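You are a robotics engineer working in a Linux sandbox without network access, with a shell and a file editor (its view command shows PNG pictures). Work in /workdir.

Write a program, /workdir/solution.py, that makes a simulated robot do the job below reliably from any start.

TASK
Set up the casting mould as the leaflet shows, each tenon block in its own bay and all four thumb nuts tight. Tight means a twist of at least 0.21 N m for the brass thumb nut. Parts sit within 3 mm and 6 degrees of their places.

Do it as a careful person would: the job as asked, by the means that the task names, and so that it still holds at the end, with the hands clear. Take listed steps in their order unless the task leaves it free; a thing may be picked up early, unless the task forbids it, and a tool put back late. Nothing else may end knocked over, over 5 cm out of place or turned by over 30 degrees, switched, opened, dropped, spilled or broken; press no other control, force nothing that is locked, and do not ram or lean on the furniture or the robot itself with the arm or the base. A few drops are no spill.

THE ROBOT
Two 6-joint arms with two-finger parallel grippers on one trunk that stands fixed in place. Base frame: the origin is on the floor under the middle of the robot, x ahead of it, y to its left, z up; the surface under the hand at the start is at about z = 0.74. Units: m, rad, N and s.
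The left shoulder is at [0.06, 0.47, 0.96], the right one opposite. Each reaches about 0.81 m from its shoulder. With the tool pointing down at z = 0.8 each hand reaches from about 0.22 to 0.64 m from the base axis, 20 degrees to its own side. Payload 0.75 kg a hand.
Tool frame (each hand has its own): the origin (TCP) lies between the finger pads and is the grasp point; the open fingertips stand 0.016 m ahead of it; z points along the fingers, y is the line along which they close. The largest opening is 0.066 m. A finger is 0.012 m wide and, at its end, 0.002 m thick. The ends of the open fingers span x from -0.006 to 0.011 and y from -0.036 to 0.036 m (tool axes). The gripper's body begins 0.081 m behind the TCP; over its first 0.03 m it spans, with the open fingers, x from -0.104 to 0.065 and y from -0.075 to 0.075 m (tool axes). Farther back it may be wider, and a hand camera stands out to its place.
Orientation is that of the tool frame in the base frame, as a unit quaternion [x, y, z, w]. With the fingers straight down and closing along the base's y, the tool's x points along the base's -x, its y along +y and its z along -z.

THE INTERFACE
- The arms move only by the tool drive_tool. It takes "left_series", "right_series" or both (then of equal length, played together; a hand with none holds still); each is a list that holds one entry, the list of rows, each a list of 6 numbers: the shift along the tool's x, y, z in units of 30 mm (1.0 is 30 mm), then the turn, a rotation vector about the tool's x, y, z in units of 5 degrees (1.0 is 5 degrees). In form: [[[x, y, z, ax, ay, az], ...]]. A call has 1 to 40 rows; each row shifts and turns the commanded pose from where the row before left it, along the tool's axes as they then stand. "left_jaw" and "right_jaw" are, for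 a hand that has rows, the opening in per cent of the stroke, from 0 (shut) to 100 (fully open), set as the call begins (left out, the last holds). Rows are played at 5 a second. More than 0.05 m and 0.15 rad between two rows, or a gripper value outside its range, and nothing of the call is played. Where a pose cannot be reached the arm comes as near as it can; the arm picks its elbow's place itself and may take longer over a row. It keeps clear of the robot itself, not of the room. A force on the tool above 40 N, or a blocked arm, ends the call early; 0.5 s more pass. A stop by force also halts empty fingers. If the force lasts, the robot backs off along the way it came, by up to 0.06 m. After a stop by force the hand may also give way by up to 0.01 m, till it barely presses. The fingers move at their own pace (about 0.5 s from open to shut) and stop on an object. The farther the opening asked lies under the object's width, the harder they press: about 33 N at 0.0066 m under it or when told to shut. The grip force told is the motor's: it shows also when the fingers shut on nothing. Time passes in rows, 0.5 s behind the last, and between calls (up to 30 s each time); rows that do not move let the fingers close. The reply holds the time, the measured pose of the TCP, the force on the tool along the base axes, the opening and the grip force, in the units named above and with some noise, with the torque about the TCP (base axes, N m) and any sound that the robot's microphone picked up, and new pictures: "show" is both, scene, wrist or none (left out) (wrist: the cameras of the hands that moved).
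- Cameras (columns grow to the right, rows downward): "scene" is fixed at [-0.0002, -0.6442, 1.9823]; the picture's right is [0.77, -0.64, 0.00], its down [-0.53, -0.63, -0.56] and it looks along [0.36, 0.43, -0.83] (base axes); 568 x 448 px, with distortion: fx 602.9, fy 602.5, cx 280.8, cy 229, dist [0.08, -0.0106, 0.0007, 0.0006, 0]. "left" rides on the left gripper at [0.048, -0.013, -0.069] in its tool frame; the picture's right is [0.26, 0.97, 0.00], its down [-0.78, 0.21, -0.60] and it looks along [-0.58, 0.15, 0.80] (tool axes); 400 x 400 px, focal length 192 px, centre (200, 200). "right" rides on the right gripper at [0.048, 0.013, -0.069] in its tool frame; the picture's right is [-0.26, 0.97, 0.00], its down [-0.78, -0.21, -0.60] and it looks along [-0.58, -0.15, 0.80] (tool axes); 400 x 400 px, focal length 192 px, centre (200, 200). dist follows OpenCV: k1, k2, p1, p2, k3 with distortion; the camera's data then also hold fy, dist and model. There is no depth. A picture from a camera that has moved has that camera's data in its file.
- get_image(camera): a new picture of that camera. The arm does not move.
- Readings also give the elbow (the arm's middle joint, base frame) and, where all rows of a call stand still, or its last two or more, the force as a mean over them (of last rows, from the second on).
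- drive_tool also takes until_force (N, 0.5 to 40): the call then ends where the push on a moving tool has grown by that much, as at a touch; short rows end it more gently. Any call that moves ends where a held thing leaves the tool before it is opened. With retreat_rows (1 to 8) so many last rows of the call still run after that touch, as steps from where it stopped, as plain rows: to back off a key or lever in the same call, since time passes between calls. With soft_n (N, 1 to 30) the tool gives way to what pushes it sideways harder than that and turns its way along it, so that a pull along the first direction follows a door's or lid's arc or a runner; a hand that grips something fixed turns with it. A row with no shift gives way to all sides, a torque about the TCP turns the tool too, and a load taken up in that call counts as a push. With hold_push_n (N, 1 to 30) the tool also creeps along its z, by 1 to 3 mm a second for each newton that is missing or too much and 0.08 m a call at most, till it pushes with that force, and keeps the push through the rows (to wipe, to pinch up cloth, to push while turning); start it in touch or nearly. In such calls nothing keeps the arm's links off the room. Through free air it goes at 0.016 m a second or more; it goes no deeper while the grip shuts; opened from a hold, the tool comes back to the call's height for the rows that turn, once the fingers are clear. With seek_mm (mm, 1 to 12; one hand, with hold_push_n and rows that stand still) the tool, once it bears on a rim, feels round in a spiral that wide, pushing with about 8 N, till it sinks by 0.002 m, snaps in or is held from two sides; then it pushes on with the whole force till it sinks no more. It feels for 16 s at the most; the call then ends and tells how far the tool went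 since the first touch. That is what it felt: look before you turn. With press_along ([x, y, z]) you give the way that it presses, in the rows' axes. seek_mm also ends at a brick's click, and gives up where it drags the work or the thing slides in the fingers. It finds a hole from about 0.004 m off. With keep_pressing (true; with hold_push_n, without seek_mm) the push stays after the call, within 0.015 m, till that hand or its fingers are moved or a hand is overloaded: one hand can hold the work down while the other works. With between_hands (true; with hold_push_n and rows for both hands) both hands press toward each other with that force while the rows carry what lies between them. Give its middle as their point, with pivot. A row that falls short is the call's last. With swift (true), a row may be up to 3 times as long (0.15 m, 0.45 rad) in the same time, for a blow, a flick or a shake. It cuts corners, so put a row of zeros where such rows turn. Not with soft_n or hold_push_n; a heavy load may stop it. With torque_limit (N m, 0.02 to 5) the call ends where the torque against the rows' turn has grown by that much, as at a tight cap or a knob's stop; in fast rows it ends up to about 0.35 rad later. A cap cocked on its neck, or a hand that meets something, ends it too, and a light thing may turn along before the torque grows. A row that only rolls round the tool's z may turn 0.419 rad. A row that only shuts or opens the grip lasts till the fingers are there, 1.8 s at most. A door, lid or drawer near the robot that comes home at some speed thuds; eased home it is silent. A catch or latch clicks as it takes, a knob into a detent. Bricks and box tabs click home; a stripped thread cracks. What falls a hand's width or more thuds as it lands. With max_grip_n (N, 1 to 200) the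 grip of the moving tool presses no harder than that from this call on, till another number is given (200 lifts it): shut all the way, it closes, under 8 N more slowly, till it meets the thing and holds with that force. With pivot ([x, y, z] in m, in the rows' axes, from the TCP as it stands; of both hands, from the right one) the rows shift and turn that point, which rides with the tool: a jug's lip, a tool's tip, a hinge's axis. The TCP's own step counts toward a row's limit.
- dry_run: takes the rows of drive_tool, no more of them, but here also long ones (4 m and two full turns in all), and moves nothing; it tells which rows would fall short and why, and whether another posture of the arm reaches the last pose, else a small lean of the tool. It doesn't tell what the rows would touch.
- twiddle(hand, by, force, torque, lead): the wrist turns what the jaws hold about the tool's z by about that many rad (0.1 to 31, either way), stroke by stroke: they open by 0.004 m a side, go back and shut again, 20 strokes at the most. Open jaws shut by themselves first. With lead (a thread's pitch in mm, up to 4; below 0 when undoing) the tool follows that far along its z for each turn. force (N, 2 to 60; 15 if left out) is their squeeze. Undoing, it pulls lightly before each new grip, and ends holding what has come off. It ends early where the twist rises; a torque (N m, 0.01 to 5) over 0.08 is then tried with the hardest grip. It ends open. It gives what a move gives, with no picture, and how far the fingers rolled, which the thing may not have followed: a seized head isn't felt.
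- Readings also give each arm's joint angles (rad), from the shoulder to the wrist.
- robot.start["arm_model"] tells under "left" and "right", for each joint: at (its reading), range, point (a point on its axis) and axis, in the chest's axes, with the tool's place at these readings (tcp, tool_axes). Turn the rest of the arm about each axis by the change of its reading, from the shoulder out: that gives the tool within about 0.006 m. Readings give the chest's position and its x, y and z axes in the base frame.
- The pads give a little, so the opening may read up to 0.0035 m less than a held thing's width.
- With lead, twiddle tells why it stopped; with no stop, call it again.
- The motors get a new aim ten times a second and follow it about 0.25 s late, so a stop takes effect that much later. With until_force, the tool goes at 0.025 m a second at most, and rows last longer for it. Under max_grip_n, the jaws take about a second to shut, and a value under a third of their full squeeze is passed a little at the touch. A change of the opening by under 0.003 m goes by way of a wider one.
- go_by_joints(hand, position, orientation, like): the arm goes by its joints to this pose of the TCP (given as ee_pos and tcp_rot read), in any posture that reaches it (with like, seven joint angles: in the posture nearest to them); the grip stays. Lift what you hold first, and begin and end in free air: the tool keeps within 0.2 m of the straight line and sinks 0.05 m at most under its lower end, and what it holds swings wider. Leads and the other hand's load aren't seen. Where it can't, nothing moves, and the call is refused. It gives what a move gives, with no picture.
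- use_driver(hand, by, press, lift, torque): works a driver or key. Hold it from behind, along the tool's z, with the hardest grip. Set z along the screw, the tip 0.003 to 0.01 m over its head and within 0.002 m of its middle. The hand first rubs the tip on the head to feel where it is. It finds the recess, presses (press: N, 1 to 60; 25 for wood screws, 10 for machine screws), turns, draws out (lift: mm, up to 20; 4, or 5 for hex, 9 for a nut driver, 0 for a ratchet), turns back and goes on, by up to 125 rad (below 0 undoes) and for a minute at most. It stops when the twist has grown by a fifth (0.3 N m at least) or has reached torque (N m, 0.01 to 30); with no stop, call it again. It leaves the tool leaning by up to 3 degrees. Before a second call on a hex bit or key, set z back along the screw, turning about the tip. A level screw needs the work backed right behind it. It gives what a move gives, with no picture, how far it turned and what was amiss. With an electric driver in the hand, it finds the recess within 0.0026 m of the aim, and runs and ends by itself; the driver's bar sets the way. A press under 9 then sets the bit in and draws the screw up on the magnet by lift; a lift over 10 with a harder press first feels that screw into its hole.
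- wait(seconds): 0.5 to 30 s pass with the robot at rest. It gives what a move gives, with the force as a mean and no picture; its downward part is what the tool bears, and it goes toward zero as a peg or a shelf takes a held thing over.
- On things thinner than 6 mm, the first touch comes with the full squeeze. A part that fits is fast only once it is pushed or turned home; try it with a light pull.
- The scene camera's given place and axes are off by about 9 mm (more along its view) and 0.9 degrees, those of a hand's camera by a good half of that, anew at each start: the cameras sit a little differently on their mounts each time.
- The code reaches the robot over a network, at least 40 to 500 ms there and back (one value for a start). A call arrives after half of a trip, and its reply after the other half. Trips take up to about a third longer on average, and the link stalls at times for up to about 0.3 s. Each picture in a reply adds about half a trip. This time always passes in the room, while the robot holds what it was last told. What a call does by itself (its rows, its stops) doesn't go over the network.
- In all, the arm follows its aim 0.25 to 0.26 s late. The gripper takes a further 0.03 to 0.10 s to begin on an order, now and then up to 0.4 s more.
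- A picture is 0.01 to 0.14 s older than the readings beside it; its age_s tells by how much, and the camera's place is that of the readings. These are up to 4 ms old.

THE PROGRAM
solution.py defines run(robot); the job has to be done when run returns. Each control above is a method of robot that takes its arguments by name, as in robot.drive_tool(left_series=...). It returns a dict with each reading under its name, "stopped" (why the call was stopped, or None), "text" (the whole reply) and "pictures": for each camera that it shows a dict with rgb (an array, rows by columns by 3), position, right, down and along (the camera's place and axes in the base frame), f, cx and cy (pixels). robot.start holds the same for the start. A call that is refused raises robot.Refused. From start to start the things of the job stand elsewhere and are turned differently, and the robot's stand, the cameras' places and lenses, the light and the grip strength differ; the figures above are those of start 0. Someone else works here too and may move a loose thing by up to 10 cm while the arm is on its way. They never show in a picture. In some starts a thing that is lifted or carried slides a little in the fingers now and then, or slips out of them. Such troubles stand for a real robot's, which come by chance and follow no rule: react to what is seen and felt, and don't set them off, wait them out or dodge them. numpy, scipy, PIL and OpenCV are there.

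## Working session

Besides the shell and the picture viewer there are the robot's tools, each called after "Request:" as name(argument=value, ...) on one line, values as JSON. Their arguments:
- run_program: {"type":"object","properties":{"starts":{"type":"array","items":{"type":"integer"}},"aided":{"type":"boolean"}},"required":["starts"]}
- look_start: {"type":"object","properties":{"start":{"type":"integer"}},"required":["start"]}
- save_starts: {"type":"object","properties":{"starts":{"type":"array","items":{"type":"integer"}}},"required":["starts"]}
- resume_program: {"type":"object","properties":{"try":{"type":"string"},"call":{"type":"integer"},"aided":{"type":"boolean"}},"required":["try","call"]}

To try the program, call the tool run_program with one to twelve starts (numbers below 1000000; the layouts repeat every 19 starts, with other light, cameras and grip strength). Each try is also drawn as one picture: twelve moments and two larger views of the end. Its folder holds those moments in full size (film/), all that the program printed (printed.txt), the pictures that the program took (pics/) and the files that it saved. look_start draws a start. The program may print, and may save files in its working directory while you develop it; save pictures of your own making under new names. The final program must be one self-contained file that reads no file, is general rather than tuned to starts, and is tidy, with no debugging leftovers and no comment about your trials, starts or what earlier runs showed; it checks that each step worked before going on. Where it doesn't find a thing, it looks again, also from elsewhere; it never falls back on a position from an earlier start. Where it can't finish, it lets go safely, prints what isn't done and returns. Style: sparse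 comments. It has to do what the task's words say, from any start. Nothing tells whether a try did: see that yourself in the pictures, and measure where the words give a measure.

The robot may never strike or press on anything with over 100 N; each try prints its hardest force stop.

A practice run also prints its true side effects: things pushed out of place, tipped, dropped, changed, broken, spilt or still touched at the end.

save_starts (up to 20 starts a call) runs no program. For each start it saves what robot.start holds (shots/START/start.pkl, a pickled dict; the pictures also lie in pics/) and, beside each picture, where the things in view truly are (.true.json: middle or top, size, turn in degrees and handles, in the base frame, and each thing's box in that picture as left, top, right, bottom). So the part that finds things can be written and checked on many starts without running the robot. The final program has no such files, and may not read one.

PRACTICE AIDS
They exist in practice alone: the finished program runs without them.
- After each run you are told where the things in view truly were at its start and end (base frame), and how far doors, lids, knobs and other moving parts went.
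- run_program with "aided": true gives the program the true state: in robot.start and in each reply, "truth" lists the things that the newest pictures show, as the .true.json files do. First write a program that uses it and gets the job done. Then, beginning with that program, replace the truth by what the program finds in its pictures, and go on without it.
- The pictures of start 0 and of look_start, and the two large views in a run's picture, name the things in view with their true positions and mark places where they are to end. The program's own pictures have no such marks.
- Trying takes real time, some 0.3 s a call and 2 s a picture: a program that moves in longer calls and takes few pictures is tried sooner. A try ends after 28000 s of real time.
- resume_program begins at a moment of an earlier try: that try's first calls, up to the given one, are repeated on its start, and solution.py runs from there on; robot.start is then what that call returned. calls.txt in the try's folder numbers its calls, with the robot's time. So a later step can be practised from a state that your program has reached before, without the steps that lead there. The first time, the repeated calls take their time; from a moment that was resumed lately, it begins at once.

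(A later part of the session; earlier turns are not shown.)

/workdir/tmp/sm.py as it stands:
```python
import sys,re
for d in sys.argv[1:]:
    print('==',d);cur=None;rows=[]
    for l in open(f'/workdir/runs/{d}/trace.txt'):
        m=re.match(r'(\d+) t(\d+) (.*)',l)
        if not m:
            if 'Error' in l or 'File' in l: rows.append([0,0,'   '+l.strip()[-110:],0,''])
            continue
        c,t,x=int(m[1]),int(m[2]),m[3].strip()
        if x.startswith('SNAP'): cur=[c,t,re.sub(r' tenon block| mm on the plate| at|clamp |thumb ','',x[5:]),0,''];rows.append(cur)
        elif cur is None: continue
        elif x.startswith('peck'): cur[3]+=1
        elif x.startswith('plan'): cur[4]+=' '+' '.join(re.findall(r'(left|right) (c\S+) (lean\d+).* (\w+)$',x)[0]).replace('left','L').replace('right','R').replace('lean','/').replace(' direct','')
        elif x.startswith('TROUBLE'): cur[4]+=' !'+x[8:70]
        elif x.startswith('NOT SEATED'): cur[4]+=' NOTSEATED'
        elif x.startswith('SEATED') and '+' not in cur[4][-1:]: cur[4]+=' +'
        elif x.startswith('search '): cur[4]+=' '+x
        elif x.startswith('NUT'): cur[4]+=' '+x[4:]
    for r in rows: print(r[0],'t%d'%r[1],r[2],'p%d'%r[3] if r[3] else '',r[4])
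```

```bash
cd /workdir && ls && wc -l src/*.py && python3 tmp/sm.py 021_start3 021_start10 021_start4
```

```text
ba.py
dev.py
e1.py
e2.py
e3.py
e4.py
e5.py
geo.py
kin.py
kin2.py
lib0.py
mk.sh
mont.py
pics
runs
shots
solution.py
src
start0
tmp
    91 src/a_base.py
   149 src/b_shapes.py
   262 src/c_vision.py
   196 src/d_parts.py
   419 src/e_world.py
   298 src/f_arm.py
   339 src/g_plan.py
   454 src/h_job.py
  2208 total
== 021_start3
29 t41 blue (46, 47)   R c2.5 /25 stop
46 t81 blue (46, 47) p1  L c0.3 /20 +
65 t116 green (0, 47) p1  R c1.3 /40 +
85 t149 red (-46, 47) p1  R c1.0 /30 +
105 t182 end wall (0, -83)   L c2.2 /0 stop
122 t220 end wall (0, -83) p1  R c0.1 /10 +
144 t257 end wall (0, 83) p1  L c0.5 /20 +
167 t294 bay wall (69, 0) p1  L c1.7 /30 +
198 t352 bay wall (23, 0) p1  L c0.6 /20 +
229 t405 bay wall (-23, 0) p1  L c0.3 /10 NOTSEATED
258 t451 bay wall (-23, -0) p13  L c0.2 /7 L c0.3 /10 !the bay wall does not go in + NOTSEATED NOTSEATED + search bay wall
441 t725 end wall (0, -83)   L c17.9 /54 stop
458 t776 end wall (0, -83)   L c3.7 /40 stop L c16.2 /20 stop
476 t838 end wall (0, -83)   L c16.7 /9 stop
493 t883 end wall (0, -83)   R c16.7 /12 stop
510 t935 nuts  
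== 021_start10Traceback (most recent call last):
  File "/workdir/tmp/sm.py", line 13, in <module>
    elif x.startswith('plan'): cur[4]+=' '+' '.join(re.findall(r'(left|right) (c\S+) (lean\d+).* (\w+)$',x)[0]).replace('left','L').replace('right','R').replace('lean','/').replace(' direct','')
                                                    ~~~~~~~~~~~~~~~~~~~~~~~~~~~~~~~~~~~~~~~~~~~~~~~~~~~~~~~^^^
IndexError: list index out of range
```

```bash
cd /workdir && cat src/h_job.py
```

```text
# ---------------------------------------------------------------- the job

# Targets of the first looks, for the left hand: x, y and distance in mm; swing, tilt and roll in degrees.
SURVEY = [(-180, 300, 300, 0, 0, 0), (0, 400, 300, 0, 10, -30), (200, 320, 300, 0, 20, 0), (20, 200, 270, -30, 10, 20),
          (40, 20, 270, 10, 35, 0), (0, 20, 300, -30, 20, -35), (-30, 30, 260, 30, 10, 40), (-170, 20, 300, 20, 0, 0),
          (-190, 170, 300, 0, 0, 0)]
PECK = 7 * MM
# For entering corner first, along and across a part: how far it dips and how far short it lands (mm).
DIPS = {END_WALL: ((3, 1.7), (2, 1.8)), BAY_WALL: ((3, 1.2), (1.2, 1.8)), **dict.fromkeys(BLOCKS, ((2.5, 2.5), (2.5, 2.5)))}


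def about_pinch(cov, grip):
    """Covariance of a held part's nudge, given that of one about the point where it is pinched."""
    J = np.eye(6)
    J[:3, 3:] = np.cross(np.eye(3), grip[:3, 3] - PINCH).T
    return J @ cov @ J.T


def squared_up(kind, grip):
    """Where a part lies in the hand once the closing fingers have centred and aligned it."""
    across = grip[1, :3]
    normal = unit(across * [1, 1, 0]) if kind.is_round else np.sign(across) * (np.abs(across) == np.abs(across).max())
    axis = np.cross(grip[:3, :3] @ normal, [0, 1, 0])
    grip = pose(PINCH, rot(unit(axis) * np.arcsin(min(norm(axis), 1)))) @ pose(-PINCH) @ grip
    grip[1, 3] = 0
    return grip


def corner_first(kind, mouth, way, turn):
    """Poses that dip a corner of a part into its seat, slide it against the seat's corner and set the part level."""
    signs = np.array([(1, 1), (-1, -1), (1, -1), (-1, 1)][turn % 4])
    (dip, short), axes = np.array(DIPS[kind]) * MM * signs, kind.upright(mouth)[:3, :2]
    corner = mouth[:3, 3] + axes @ (signs * kind.half[:2]) - kind.half[2] * UP
    tilt, short, push = np.cross(UP, axes @ (dip / (2 * kind.half[:2]))), axes @ short, axes @ signs * 2.2 * MM
    steps = [(-3, 0, 1), (-1, 0, 1), (1, 0, 1), (3, 0, 1), (4.5, 0.3, 1), (5.5, 0.65, 1), (6.5, 1, 1), (8, 1, 1), (9, 0.9, 0.7),
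             (9, 0.7, 0.3), (9, 0.55, 0), (9, 0.5, 0)]
    return [pose(corner + share * (short + push) - short + min(depth, 4) * MM * (way + UP) - depth * MM * UP, rot(tilted * tilt))
            @ pose(-corner) @ mouth for depth, share, tilted in steps]


def stirring(mouth, way, turn):
    """Poses that set a part on its studs and stir it about while bearing down."""
    angles = 2.4 * turn + np.arange(14) * 0.9
    radii = np.sin(np.linspace(0.5, np.pi, 14)) * min(1.2 + 0.3 * turn, 3) * MM
    steps = [depth * MM * way for depth in (-3, -1, 1, 3, 5)]
    steps += [PECK * way + radius * rot_z(angle)[0] for angle, radius in zip(angles, radii)]
    return [shifted(mouth, step) for step in steps]


class Job:
    def __init__(self, robot):
        self.robot, self.world, self.steps = robot, World(), leaflet_steps()
        self.seats = [seat for step in self.steps for seat in step]
        self.arms, self.mishap = [Arm(robot, name) for name in ('left', 'right')], np.zeros(3)

    # ------------------------------------------------ moving and looking

    def other(self, arm):
        return self.arms[arm is self.arms[0]]

    def loads(self, *arms):
        return [Body(arm.held.shape, arm.tool() @ arm.grip) for arm in arms if arm.held]

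    def travel(self, arm, end, jaw=None):
        """Go to a posture. The other arm makes way if it is near the route, or near what lies below its end."""
        other, low = self.other(arm), arm.solve(shifted(arm.tool(end), -0.07 * UP))
        if min(room_at(arm, q, 66, other.bodies()) for q in (end, low)) > 0.025 and self.move(arm, end, jaw):
            return
        parked = self.move(other, PARKED) or self.move(arm, PARKED) and self.move(other, PARKED)
        if not (parked and self.move(arm, end, jaw)):
            raise Trouble(f'no clear way for the {arm.name} arm')

    def move(self, arm, end, jaw=None):
        """Go to a posture if there is a clear way. Gives whether there was."""
        if arm.adrift:
            arm.anchor(arm.q - lag(arm.q, -1))
        if np.allclose(arm.wanted, end):
            return True
        other = self.other(arm)
        stations = route(arm, arm.q, end, max(arm.opening, jaw or 0), self.world.scene() + other.bodies() + self.loads(other))
        if stations is None:
            return False
        stations = [arm.wanted] + stations
        arm.drift, arm.trim, arm.landings = np.eye(4), np.zeros(6), 0
        arm.follow([q for a, b in zip(stations, stations[1:]) for q in ramp(a, b)] + [end], jaw)
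        return True

    def look(self, *arms):
        """Take pictures with the hands' cameras, and learn from them where the hands and the first one's load are."""
        views, plates, scene = [], [], self.world.scene()
        for arm in arms:
            view, other = arm.picture(), self.other(arm)
            arm.add_fix(view, arm.place_view(view, scene + other.bodies() + self.loads(other), 2.5)[0])
            views, plates = views + [view], plates + [PLATE.T.copy()]
        for arm, view, plate in zip(arms, views, plates):
            view.T = PLATE.T @ inv(plate) @ view.T
            arm.drift = view.T @ inv(arm.camera(view.q)[0])
        for seat in self.seats:
            if seat.part:
                seat.part.T = seat.T
        for arm, view in zip(arms, views):
            view.hand = [Body(view.hand[0].shape, arm.tool())] + self.other(arm).bodies()
            view.sort_colours(scene + self.loads(*self.arms))
        if arms[0].held:
            self.check_hold(arms[0], views)
        for view in views:
            view.hand += self.loads(*self.arms)
        return views

    def check_hold(self, arm, views):
        """Find how the held part lies in the fingers: about as before, turned between the pads, or slid."""
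        part, tool, found = arm.held, arm.tool(), []
        turn = np.kron(np.eye(2), tool[:3, :3])
        if arm.opening < arm.width - 5:
            raise Trouble(f'the {part.kind.name} has slipped out of the fingers')
        for shift, angle in ((0.9, 1.0), (1.0, 7), (4.5, 7)):
            part.T = tool @ arm.hold
            cov = about_pinch(spread((shift, 0.4, shift), (0.5, angle, 0.5)), arm.hold)
            fit = locate_body(part, views, self.world.scene() + [part], turn @ cov @ turn.T)[1]
            found.append((fit, part.kind.nearest(part.T, tool @ arm.hold)))
        best = np.argmax(self.world.judge(part, views, *zip(*found)) - np.array([0, 0.06, 0.09]) / len(views) ** 2)
        part.fit, part.T = found[best]
        arm.grip = inv(tool) @ part.T
        if best:
            arm.hold = arm.grip

    def watch(self, arm, sights, postures, across):
        """Post the other arm where it sees some points while this one works in some postures. Gives who can look."""
        other = self.other(arm)
        scene = self.world.scene() + [body for q in postures for body in arm.bodies(q)]
        line = other.camera(other.q)[0][:3, 3] - np.mean(sights, 0)
        near = norm(line) < 0.33 and abs(unit(line) @ across) < 0.45
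        if near and room_at(other, other.q, 66, scene) > 0.02 and in_sight(other, other.q, sights, scene) == 1:
            return arm, other
        swing = (12 if other.name == 'left' else -12) * DEG
        q = viewpoint(other, sights, (0.24, 0.28, 0.33, 0.39), scene, swing, 10 * DEG, np.array([0, -50, 50]) * DEG, across)
        if q is not None and (self.move(other, q, 66) or self.move(other, PARKED) and self.move(other, q, 66)):
            return arm, other
        self.move(other, PARKED)
        return (arm,)

    def overview(self):
        """The scene camera's picture, with what the dark arms hide now filled in from the first one."""
        first, picture = self.robot.start['pictures']['scene']['rgb'], self.robot.get_image(camera='scene')['pictures']['scene']
        lighter = cv2.blur(first.sum(2) / (picture['rgb'].sum(2) + 1.0), (3, 3)) > 1.1
        return {**picture, 'rgb': np.where(lighter[..., None], first, picture['rgb'])}

    def survey(self):
        for arm in self.arms:
            arm.anchor(PARKED)
            arm.wanted = PARKED
        tries = [(*find_tray(picture), picture) for picture in (self.overview(), self.robot.start['pictures']['scene'])]
        frame, _, picture = tries[0] if tries[0][1] > 0.8 * tries[1][1] else tries[1]
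        above, ROOM.T = Sight(picture), inv(frame)
        above.T = inv(frame) @ above.T
        locate_camera(above, FURNITURE, spread(10, 0.9))
        above.sort_colours(FURNITURE)
        self.world.find_leaflet([above])
        views = []
        for arm in self.arms:
            arm.origin = inv(frame) @ arm.shoulder
        for arm, side in zip(self.arms, (1, -1)):
            taken = []
            for x, y, distance, swing, tilt, roll in SURVEY:
                q = viewpoint(arm, np.array([(x, side * y, 0)]) * MM, [distance * MM], FURNITURE,
                              side * swing * DEG, tilt * DEG, [side * roll * DEG])
                if q is not None:
                    self.travel(arm, q, 66)
                    taken.append(arm.picture())
            if arm.calibrate(taken) < 4:
                raise Trouble(f'the {arm.name} camera does not find the tray')
            self.move(arm, PARKED)
            views += taken
        ROOM.T = shifted(ROOM.T, np.mean([arm.errors[6:9] for arm in self.arms], 0))
        for view in views:
            view.sort_colours(FURNITURE)
        self.world.find_leaflet(views + [above])
        self.world.check_racks(views + [above])
        for view in views:
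            self.world.absorb(view)
        self.world.review(views)
        return views

    # ------------------------------------------------ taking and putting down

    def choose(self, seat):
        """The loose part that is easiest to bring to a seat, and the plan for it."""
        if not self.world.loose(seat.kind):
            self.search(seat.kind)
        parts = sorted(self.world.loose(seat.kind), key=lambda part: norm(part.T[:3, 3] - seat.T[:3, 3]))
        for quick in (True, False):
            plans = [(plan_for(self.arms, part, seat, self.world.scene(part), quick), part) for part in parts]
            plans = [(plan, part) for plan, part in plans if plan and (plan.cost < 4 or not quick)]
            if plans:
                return min(plans, key=lambda entry: entry[0].cost)
        raise Trouble(f'no {seat.kind.name} is found within reach')

    def approach(self, seat):
        """Hover over a part for a seat, once a close look agrees with the plan. Gives both."""
        for _ in range(5):
            plan, part = self.choose(seat)
            expected = part.T
            self.travel(plan.arm, plan.arm.solve(shifted(plan.tool, HOVER * UP)), 66)
            view, = self.look(plan.arm)
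            there = self.world.confirm(part, view)
            self.world.absorb(view, part)
            self.world.prune()
            if there and part in self.world.parts:
                part.T = part.kind.nearest(part.T, expected)
                plan.tool, change = part.T @ inv(expected) @ plan.tool, gap(expected, part.T)
                fits = hand_room(plan.tool, plan.opening, self.world.scene(), MM) > (-2 * MM if plan.cost > 10 else 0.2 * MM)
                if fits and norm(change[:3]) < 0.015 and norm(change[3:]) < 0.2 and np.isfinite(strain(plan.arm.solve(plan.tool))):
                    return plan, part
                part.T = part.kind.upright(part.T)
        raise Trouble(f'the {seat.kind.name} is not where it seemed to be')

    def take(self, plan, part):
        arm, kind = plan.arm, part.kind
        top = part.T[2, 3] + kind.depth(-part.T[:3, :3])
        over = shifted(plan.tool, (top + 5 * MM - apply(plan.tool, TIPS)[:, 2].min()) * UP)
        arm.land(over, TIPS, 1.2 * MM, 4, plan.opening)
        arm.glide(plan.tool, 4 * MM)
        high = apply(arm.tool(), PINCH)[2] - apply(plan.tool, PINCH)[2]
        if high > 0.7 * MM:
            arm.press(min(high, 4 * MM))
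        if arm.miss(plan.tool, TIPS) > 3 * MM or apply(arm.tool(), PINCH)[2] - apply(plan.tool, PINCH)[2] > 2.5 * MM:
            raise Trouble(f'the fingers did not get down round the {kind.name}')
        tool = arm.tool()
        arm.set_jaw(0, 3)
        if not plan.width - 4.5 < arm.opening < plan.opening - 4:
            arm.set_jaw(plan.opening)
            raise Trouble(f'the fingers did not close on the {kind.name}')
        self.world.parts.remove(part)
        arm.held, arm.width = part, plan.width
        arm.hold = arm.grip = squared_up(kind, inv(tool) @ part.T)
        arm.glide(shifted(arm.tool(arm.wanted), HOVER * UP), 9 * MM)
        self.look(arm)

    def let_go(self, arm, opening, rise=HOVER):
        """Open the fingers and lift them clear. Gives the part, which is in the world again."""
        part = arm.held
        part.T, part.views, part.racked = arm.tool() @ arm.grip, [], False
        arm.relax()
        arm.set_jaw(opening)
        arm.held = None
        self.world.parts.append(part)
        arm.glide(shifted(arm.tool(arm.wanted), rise * UP), 7 * MM)
        return part

    def put_down(self, arm, stop):
        """Set the held part on a free spot, as near as may be to the pose `stop`."""
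        kind = arm.held.kind
        site = staging_site([arm], kind, self.world.scene(), 0.6 * MM, inv(arm.grip)[None])
        if stop is not None:
            site.cost[0, :, 0] += [norm(gap(stop, T) * np.repeat([60, 8], 3)) for T in site.poses]
        k = site.best(0, 0, arm.width) if len(site.poses) else None
        if k is None:
            raise Trouble(f'no place to put the {kind.name} down')
        self.travel(arm, arm.solve(shifted(site.tool(k, 0), 0.025 * UP)))
        self.look(arm)
        tool = site.poses[k] @ inv(arm.grip)
        arm.land(shifted(tool, 6 * MM * UP), TIPS, 2 * MM, 2)
        arm.press(0.009)
        part = self.let_go(arm, site.allows(k, 0))
        part.T = kind.upright(lying_flat(kind, part.T, Ground(self.world.scene(part), part.T[:3, 3])))

    # ------------------------------------------------ fitting

    def sunk(self, arm, seat):
        """How far the corners of the held part's underside are past the mouth of its seat."""
        kind = seat.kind
        corners = apply(kind.upright(arm.tool() @ arm.grip), kind.half * CORNERS[::2] * [*[0.4 if kind.is_round else 1] * 2, 1])
        return seat.T[2, 3] - kind.half[2] + seat.entry - corners[:, 2]

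    def follow_slots(self, seat, views):
        """The end walls have play in their grooves: aim a bay wall at its slots as they stand."""
        ends = []
        for end in self.steps[1]:
            end.part.T = end.T.copy()
            locate_body(end.part, views, self.world.scene(), spread((0.5, 0.6, 0.1), (1.0, 0.1, 0.3)))
            slot = min(SLOTS, key=lambda x: abs(apply(end.T, [x * MM, 0, 0])[0] - seat.T[0, 3]))
            ends.append(apply(end.part.T, np.array([slot, 1.6, 23]) * MM))
        along = ends[1] - ends[0]
        seat.place = inv(PLATE.T) @ pose((*np.mean(ends, 0)[:2], seat.T[2, 3]), rot_z(np.arctan2(along[1], along[0])))

    def release_pose(self, arm, seat):
        """Where the held part is to be let go, the pose in which it meets its seat's mouth, and the jaw's opening."""
        site = seat_site([arm], seat, self.world.scene(), 0.4 * MM, inv(arm.grip)[None])
        now = arm.tool() @ arm.grip
        if norm(now[:2, 3] - seat.T[:2, 3]) < 0.02:
            site.cost[0, :, 0] += [3 * norm(gap(now, T)[3:]) for T in site.poses]
        k = site.best(0, 0, arm.width)
        if k is None:
            raise Trouble(f'the {seat.kind.name} cannot be put in as it is held')
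        goal = site.poses[k]
        rise = seat.T[2, 3] + seat.entry - goal[2, 3]
        return goal, shifted(goal, rise * seat.kind.upright(goal)[:3, 2]), site.allows(k, 0)

    def peck(self, arm, seat, mouth, attempt):
        """Bring the held part to its seat's mouth and work it in under a light push. Gives whether it sank."""
        kind, to_tool = seat.kind, inv(arm.grip)
        way = arm.give(mouth @ to_tool, mouth[:3, 3] - kind.half[2] * UP)
        for turn in range(attempt, attempt + 4):
            moves = corner_first(kind, mouth, way, turn) if kind in DIPS else stirring(mouth, way, turn)
            q = arm.solve(moves[0] @ to_tool)
            if np.isfinite(strain(q)) and clearance(hand_at(moves[0] @ to_tool, arm.width), self.world.scene(), MM) > 0:
                break
        else:
            moves = stirring(mouth, way, attempt)
        arm.land(moves[0] @ to_tool, apply(arm.grip, kind.half * [(-1, 0, -1), (1, 0, -1)]), 1.3 * MM, 3, way=way)
        arm.follow([arm.solve(T @ to_tool) for T in moves[1:]])
        return self.sunk(arm, seat).mean() > 3.2 * MM

    def slide_in(self, arm, seat, goal, mouth, eyes):
        """Take a part that has entered on down in growing steps, while all of it follows. Gives whether it did."""
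        way, depth, sent = unit(gap(mouth, goal)[:3]), norm(gap(mouth, goal)[:3]), PECK
        while (self.sunk(arm, seat) @ (0.5 * np.eye(4) + 0.125)).min() > 0.52 * min(sent, depth):
            if sent >= depth:
                return True
            sent = min(2.5 * sent, depth)
            arm.glide(shifted(mouth, sent * way) @ inv(arm.grip), 4 * MM)
            self.look(*eyes)
        return False

    def hover(self, arm, seat):
        """Hold a part over its seat, with the other arm watching if that helps. Gives who can look."""
        goal, mouth, _ = self.release_pose(arm, seat)
        kind, tools = seat.kind, np.array([shifted(mouth, 0.022 * UP), shifted(mouth, 0.05 * UP), goal]) @ inv(arm.grip)
        self.travel(arm, arm.solve(tools[0]))
        sights = apply(kind.upright(mouth), kind.half * [(-0.9, 0, 0.3), (0.9, 0, 0.3), (0, 0, -1)])
        across = unit(arm.camera(arm.q)[0][:3, 3] - mouth[:3, 3]) if kind.is_round else mouth[:3, 0]
        return (arm,) if kind in BLOCKS else self.watch(arm, sights, arm.solve(tools), across)

    def insert(self, arm, seat):
        eyes = None
        for attempt in range(14):
            goal, mouth, opening = self.release_pose(arm, seat)
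            off = gap(arm.tool() @ arm.grip, mouth)
            if eyes is None or norm(off[:2]) > 0.012 or norm(off[3:]) > 0.3:
                eyes = self.hover(arm, seat)
            else:
                self.peck(arm, seat, mouth, attempt)
            views = self.look(*eyes)
            if self.slide_in(arm, seat, goal, mouth, eyes):
                part = self.let_go(arm, opening, HOVER + (mouth[2, 3] - goal[2, 3]) / 2)
                self.check_seat(seat, part, self.look(*eyes))
                return
            if self.sunk(arm, seat).max() > -5 * MM:
                arm.glide(shifted(arm.tool(), (self.sunk(arm, seat).max() + 9 * MM) * UP), 4 * MM)
                views = self.look(*eyes)
            if seat.kind is BAY_WALL:
                self.follow_slots(seat, views)
        raise Trouble(f'the {seat.kind.name} does not go in')

    def check_seat(self, seat, part, views):
        if self.world.is_seated(part, seat, views):
            part.T, part.seat, seat.part = seat.T.copy(), seat, part
        else:
            part.seat, seat.part, part.views, self.mishap = None, None, views, seat.T[:3, 3]
            if self.world.coverage_in(part, views) < 0.45:
                self.world.parts.remove(part)

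    def fill(self, seat):
        plan, part = self.approach(seat)
        self.take(plan, part)
        if plan.direct:
            self.insert(plan.arm, seat)
        else:
            self.put_down(plan.arm, plan.stop)

    # ------------------------------------------------ putting things right

    def look_at(self, spot, swing=0.0):
        """Take in the things round a point with a hand that can see it. Gives the view, or None."""
        for arm in sorted(self.arms, key=lambda arm: norm(arm.base[:3, 3] - spot) + np.sign(arm.base[1, 3]) * swing / 4):
            q = viewpoint(arm, spot[None], (0.22, 0.27, 0.33), self.world.scene(), swing, 15 * DEG, np.array([0, -40, 40]) * DEG)
            if q is not None:
                self.travel(arm, q, 66)
                view, = self.look(arm)
                self.world.absorb(view)
                self.world.prune()
                return view
        return None

    def search(self, kind):
        """Look about, first where something went amiss, until no part of a kind is missing."""
        spots = [np.array([x, y, 0]) * MM for x in (-190, 0, 190) for y in (-480, -320, -160, 0, 160, 320)]
        spots = [self.mishap] + sorted(spots, key=lambda spot: norm(spot - self.mishap))
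        for swing, spot in itertools.product(np.array([0, 40, -40]) * DEG, spots):
            if kind not in self.world.missing():
                return
            known = list(self.world.parts)
            view = self.look_at(np.r_[spot[:2], level_under(np.r_[spot[:2], 0.2], self.world.scene(LEAFLET)).clip(0)], swing)
            for part in [part for part in self.world.parts if part not in known]:
                views = [view, self.look_at(part.T[:3, 3], swing - np.sign(swing + 0.1) * 45 * DEG) or view]
                if part in self.world.parts:
                    self.world.review(views, [part])

    def inspect(self):
        """Check the parts in the mould from two sides."""
        views = list(filter(None, (self.look_at(0.05 * UP, swing * DEG) for swing in (-25, 25))))
        for seat in self.seats:
            if seat.part and views:
                self.check_seat(seat, seat.part, views)

    def back_off(self, arm):
        """Lift a hand clear of what is near it. If its load holds it back, that is let go."""
        if arm.held and arm.opening < arm.width - 5:
            arm.held = None
        if not arm.held and arm.opening < 5:
            arm.set_jaw(12)
        for _ in range(4):
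            if room_at(arm, arm.q, arm.opening, self.world.scene()) > 0.015:
                break
            try:
                arm.glide(shifted(arm.tool(), 0.022 * UP), 6 * MM)
            except Trouble:
                if arm.held and arm.opening > arm.width - 5:
                    self.let_go(arm, arm.width + 8)
                raise

    def recover(self):
        for arm in self.arms:
            self.back_off(arm)
        for arm in self.arms:
            if arm.held:
                self.look(arm)
                self.put_down(arm, None)
        if any(seat.part for seat in self.seats):
            self.inspect()
        for kind in self.world.missing():
            self.search(kind)

    def assemble(self, seats, patience=16):
        """Fill the seats in their order, starting afresh after each mishap. Gives whether that is done."""
        troubled, setbacks = False, dict.fromkeys(seats, 0)
        while troubled or not all(seat.part for seat in seats):
            seat = next((seat for seat in seats if not seat.part), seats[-1])
            setbacks[seat] += 1
            if setbacks[seat] > patience:
                return False
            try:
                if troubled:
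                    self.recover()
                else:
                    self.fill(seat)
                troubled = False
            except (Trouble, self.robot.Refused) as trouble:
                print(f'{seat}: {trouble}')
                if not troubled:
                    self.mishap = min((arm.tool()[:3, 3] for arm in self.arms), key=lambda place: place[2])
                troubled = True
        return True
```

```bash
cd /workdir && cat tmp/sm.py tmp/z_log.py tmp/tr.sh tmp/t2.py tmp/res.py; cat tmp/r.py
```

```text
import sys,re
for d in sys.argv[1:]:
    print('==',d);cur=None;rows=[]
    for l in open(f'/workdir/runs/{d}/trace.txt'):
        m=re.match(r'(\d+) t(\d+) (.*)',l)
        if not m:
            if 'Error' in l or 'File' in l: rows.append([0,0,'   '+l.strip()[-110:],0,''])
            continue
        c,t,x=int(m[1]),int(m[2]),m[3].strip()
        if x.startswith('SNAP'): cur=[c,t,re.sub(r' tenon block| mm on the plate| at|clamp |thumb ','',x[5:]),0,''];rows.append(cur)
        elif cur is None: continue
        elif x.startswith('peck'): cur[3]+=1
        elif x.startswith('plan'): cur[4]+=' '+' '.join(re.findall(r'(left|right) (c\S+) (lean\d+).* (\w+)$',x)[0]).replace('left','L').replace('right','R').replace('lean','/').replace(' direct','')
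        elif x.startswith('TROUBLE'): cur[4]+=' !'+x[8:70]
        elif x.startswith('NOT SEATED'): cur[4]+=' NOTSEATED'
        elif x.startswith('SEATED') and '+' not in cur[4][-1:]: cur[4]+=' +'
        elif x.startswith('search '): cur[4]+=' '+x
        elif x.startswith('NUT'): cur[4]+=' '+x[4:]
    for r in rows: print(r[0],'t%d'%r[1],r[2],'p%d'%r[3] if r[3] else '',r[4])

import pickle, time as _t, traceback, functools
np.set_printoptions(suppress=True,linewidth=200,precision=2)
class Tap:
    """dev only: logs every call"""
    def __init__(s,r): s.r=r;s.start=r.start;s.Refused=r.Refused;s.log=[];s.tag='';s.time=0
    def __getattr__(s,n):
        def f(**k):
            o=getattr(s.r,n)(**k);s.time=o.get('time') or s.time
            c=dict(o)
            if o.get('pictures'): c['pictures']={m:{**{a:b for a,b in p.items() if a!='rgb'},'png':cv2.imencode('.png',p['rgb'])[1]} for m,p in o['pictures'].items()}
            s.log.append((n,k,c,s.tag,[(a.aim.copy(),a.errors.copy()) for a in s.__dict__.get('arms',[])]));return o
        return f
    def save(s,**extra): pickle.dump(dict(log=s.log,start=s.start,**extra),open('log.pkl','wb'))
def pack(v): return dict(png=cv2.imencode('.png',v.rgb.astype(np.uint8))[1],T=v.T,focus=v.focus,centre=v.centre,dist=v.dist,q=getattr(v,'q',None),opening=getattr(v,'opening',None),hand=[h.T for h in v.hand],other=getattr(v,'other',None))
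TR=[];LOOKS=[];G={}
def note(*a): TR.append('%d t%.0f '%(len(G['R'].log),G['R'].time)+' '.join(str(x) for x in a))
def mm(x,n=1): return (np.asarray(x)*1e3).round(n).tolist()
def gp(A,B): g=gap(A,B);return '%s%s'%(mm(g[:3]),(g[3:]/DEG).round(1).tolist())
def hook(cls,name,before=None,after=None):
    f=getattr(cls,name)
    def g(s,*a,**k):
        if before: before(s,*a,**k)
        r=f(s,*a,**k)
        if after: after(s,r,*a,**k)
        return r
    setattr(cls,name,g)
def _look(job,V,*arms):
    arm=arms[0];h=arm.held;n=len(LOOKS)
    for v,a in zip(V,arms):
        v.other=job.other(a).opening;H=[b.held for b in job.arms if b.held]
        LOOKS.append(dict(call=len(G['R'].log),view=pack(v),arm=a.name,leaflet=LEAFLET.T,plate=PLATE.T.copy(),parts=[(KINDS.index(p.kind),p.T,p.seat is not None) for p in job.world.parts],held=(KINDS.index(H[0].kind),H[0].T) if H else None,tool=a.tool(),grip=a.grip))
    dr=[norm(a.tool()[:3,3]-(inv(a.drift)@a.tool())[:3,3]) for a in arms]
    note(' look#%d'%n,'cam',np.round(G['cam'][-len(arms):],2).tolist(),'dr',mm(dr),'pl',mm(PLATE.T[:2,3])+[round(float(yaw_of(PLATE.T)/DEG),1)],*(('held'+G['J'],gp(G.get('grip',arm.grip),arm.grip),'at',mm(h.T[:3,3]),'w%.1f'%arm.opening) if h else ()))
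hook(Job,'look',lambda j,a,*b:G.update(grip=a.grip),_look)
hook(Arm,'place_view',after=lambda s,r,*a:G.setdefault('cam',[]).append(r[1]))
hook(Arm,'miss',after=lambda s,r,*a:G.setdefault('m',[]).append(float(round(r*1e3,1))))
hook(Arm,'land',lambda s,*a,**k:G.update(m=[]),lambda s,r,*a,**k:note(' land',G['m']))
hook(Job,'peck',after=lambda s,r,arm,seat,mouth,k:note('  peck',k%4,gp(mouth,arm.tool()@arm.grip)))
hook(Job,'slide_in',lambda s,arm,seat,*a:note('  sunk',mm(s.sunk(arm,seat))),lambda s,r,arm,seat,*a:r and note('  in',mm(s.sunk(arm,seat))))
hook(Job,'follow_slots',after=lambda s,r,seat,v:note('  slots',mm(seat.T[:2,3]),'%.2f'%(yaw_of(seat.T)/DEG-90),[gp(e.T,e.part.T) for e in s.steps[1]]))
hook(Job,'check_seat',after=lambda s,r,seat,*a:note(' SEATED' if seat.part else ' NOT SEATED',seat,G.pop('J',''),'' if seat.part else gp(seat.T,seat.kind.nearest(a[0].T,seat.T))+' fit%.2f'%a[0].fit))
hook(Job,'search',lambda s,k:note('search',k.name),lambda s,r,k:note(' searched',[(mm(p.T[:3,3],0),round(tilt_of(p.T)/DEG),round(p.fit,2)) for p in s.world.loose(k)]))
hook(World,'judge',after=lambda s,r,p,v,f,T:G.update(J='%s%s'%(np.round(f,2).tolist(),r.round(2).tolist())))
hook(Job,'recover',lambda s:note('recover'))
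hook(Job,'watch',after=lambda s,r,arm,sights,*p:note(' watch',len(r),mm(r[-1].camera(r[-1].q)[0][:3,3],0)))
hook(Job,'fill',lambda s,seat:snap(s,str(seat)))
def _choose(j,r,seat):
    p,part=r;note('plan',seat.kind.name,mm(part.T[:3,3],0),'tilt%.0f'%(tilt_of(part.T)/DEG),p.arm.name,'c%.1f'%p.cost,'lean%.0f'%np.degrees(np.arccos(-p.tool[2,2])),mm(apply(inv(part.T)@p.tool,PINCH),0),'direct' if p.direct else 'stop')
hook(Job,'choose',after=_choose)
hook(World,'confirm',lambda s,p,v:G.update(T=p.T),lambda s,r,p,v:note(' confirm',r,'fit%.2f'%p.fit,gp(G['T'],p.kind.nearest(p.T,G['T']))))
hook(Job,'take',after=lambda s,r,plan,part:note(' taken',gp(inv(plan.tool)@G['pT'],plan.arm.grip)),before=lambda s,plan,part:G.update(pT=part.T))
hook(Job,'insert',lambda s,arm,seat:note('insert',seat))
hook(Job,'put_down',lambda s,*a:note('put down'))
_T0=Trouble.__init__
def _tr(s,*a): _T0(s,*a);note('TROUBLE',*a)
Trouble.__init__=_tr
SNAPS={};RESUME=None
def pk(p): return dict(kind=KINDS.index(p.kind),**{k:v for k,v in p.__dict__.items() if k not in('kind','shape','views','seat')})
def snap(job,name=''):
    seats=[s for st in job.steps for s in st];P=job.world.parts
    SNAPS[len(G['R'].log)]=pickle.dumps(dict(name=name,plate=PLATE.T.copy(),leaflet=LEAFLET.T,room=ROOM.T,parts=[pk(p) for p in P],seats=[({k:v for k,v in s.__dict__.items() if k not in('kind','part')},P.index(s.part) if s.part in P else None) for s in seats],
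        arms=[{**{k:v for k,v in a.__dict__.items() if k not in('robot','held','reply','other','view')},'held':a.held and pk(a.held)} for a in job.arms],start={k:v for k,v in G['R'].start.items() if k!='pictures'},cams={n:{**p,'rgb':np.zeros((2,2,3),np.uint8)} for n,p in G['R'].start['pictures'].items()}))
    note('SNAP',name)
def up(d):
    p=Part(KINDS[d['kind']],d['T']);p.__dict__.update({k:v for k,v in d.items() if k!='kind'});return p
def unsnap(job,S):
    PLATE.T[:]=S.get('plate',np.eye(4));LEAFLET.T,ROOM.T=S['leaflet'],S['room'];job.world.parts=P=[up(d) for d in S['parts']]
    for s,(d,k) in zip([s for st in job.steps for s in st],S['seats']):
        s.__dict__.update({a:b for a,b in d.items() if a not in('entry',)})
        if k is not None: s.part=P[k];P[k].seat=s
    for a,d in zip(job.arms,S['arms']): a.__dict__.update(d);a.held=d['held'] and up(d['held'])
def session(robot,body):
    R=Tap(robot);G['R']=R
    if RESUME:
        S=pickle.loads(RESUME);R.start={**S['start'],'pictures':S['cams']}
    job=Job(R);R.arms=job.arms;t=_t.process_time()
    if RESUME: unsnap(job,S)
    import builtins;globals()['print']=lambda *a:note('PRINT',*a)
    try: body(job)
    except Exception as e: note(traceback.format_exc()[-900:]);builtins.print('EXC',repr(e))
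    builtins.print('seated',sum(s.part is not None for st in job.steps for s in st),'troubles',sum('TROUBLE' in l for l in TR),'cpu %.0f'%(_t.process_time()-t))
    R.save(looks=LOOKS,views=[pack(v) for v in G.get('V',[])]);open('trace.txt','w').write('\n'.join(TR)+'\n');pickle.dump(SNAPS,open('snaps.pkl','wb'))
hook(Job,'survey',after=lambda j,V:(G.update(V=V),note('survey',[len(a.fixes) for a in j.arms],[len(j.world.loose(k)) for k in KINDS])))
#!/bin/bash
# tr.sh run from to
awk -v a=$2 -v b=$3 '$1+0>=a && $1+0<=b' /workdir/runs/$1/trace.txt | sed 's/, /,/g; s/ t[0-9]* / /; s/\.0,/,/g; s/\.0\]/]/g' | cut -c1-${4:-190}
def body(job):
    if not RESUME: job.survey()
    job.assemble(job.seats[:15],6)
    snap(job,'nuts')
def run(robot): session(robot,body)
import pickle,sys,base64,zlib
S=pickle.load(open(f'/workdir/runs/{sys.argv[1]}/snaps.pkl','rb'))
open('/workdir/tmp/r.py','w').write('import base64,zlib\nRESUME=zlib.decompress(base64.b64decode(%r))\n'%base64.b64encode(zlib.compress(S[int(sys.argv[2])])))cat: tmp/r.py: No such file or directory
```

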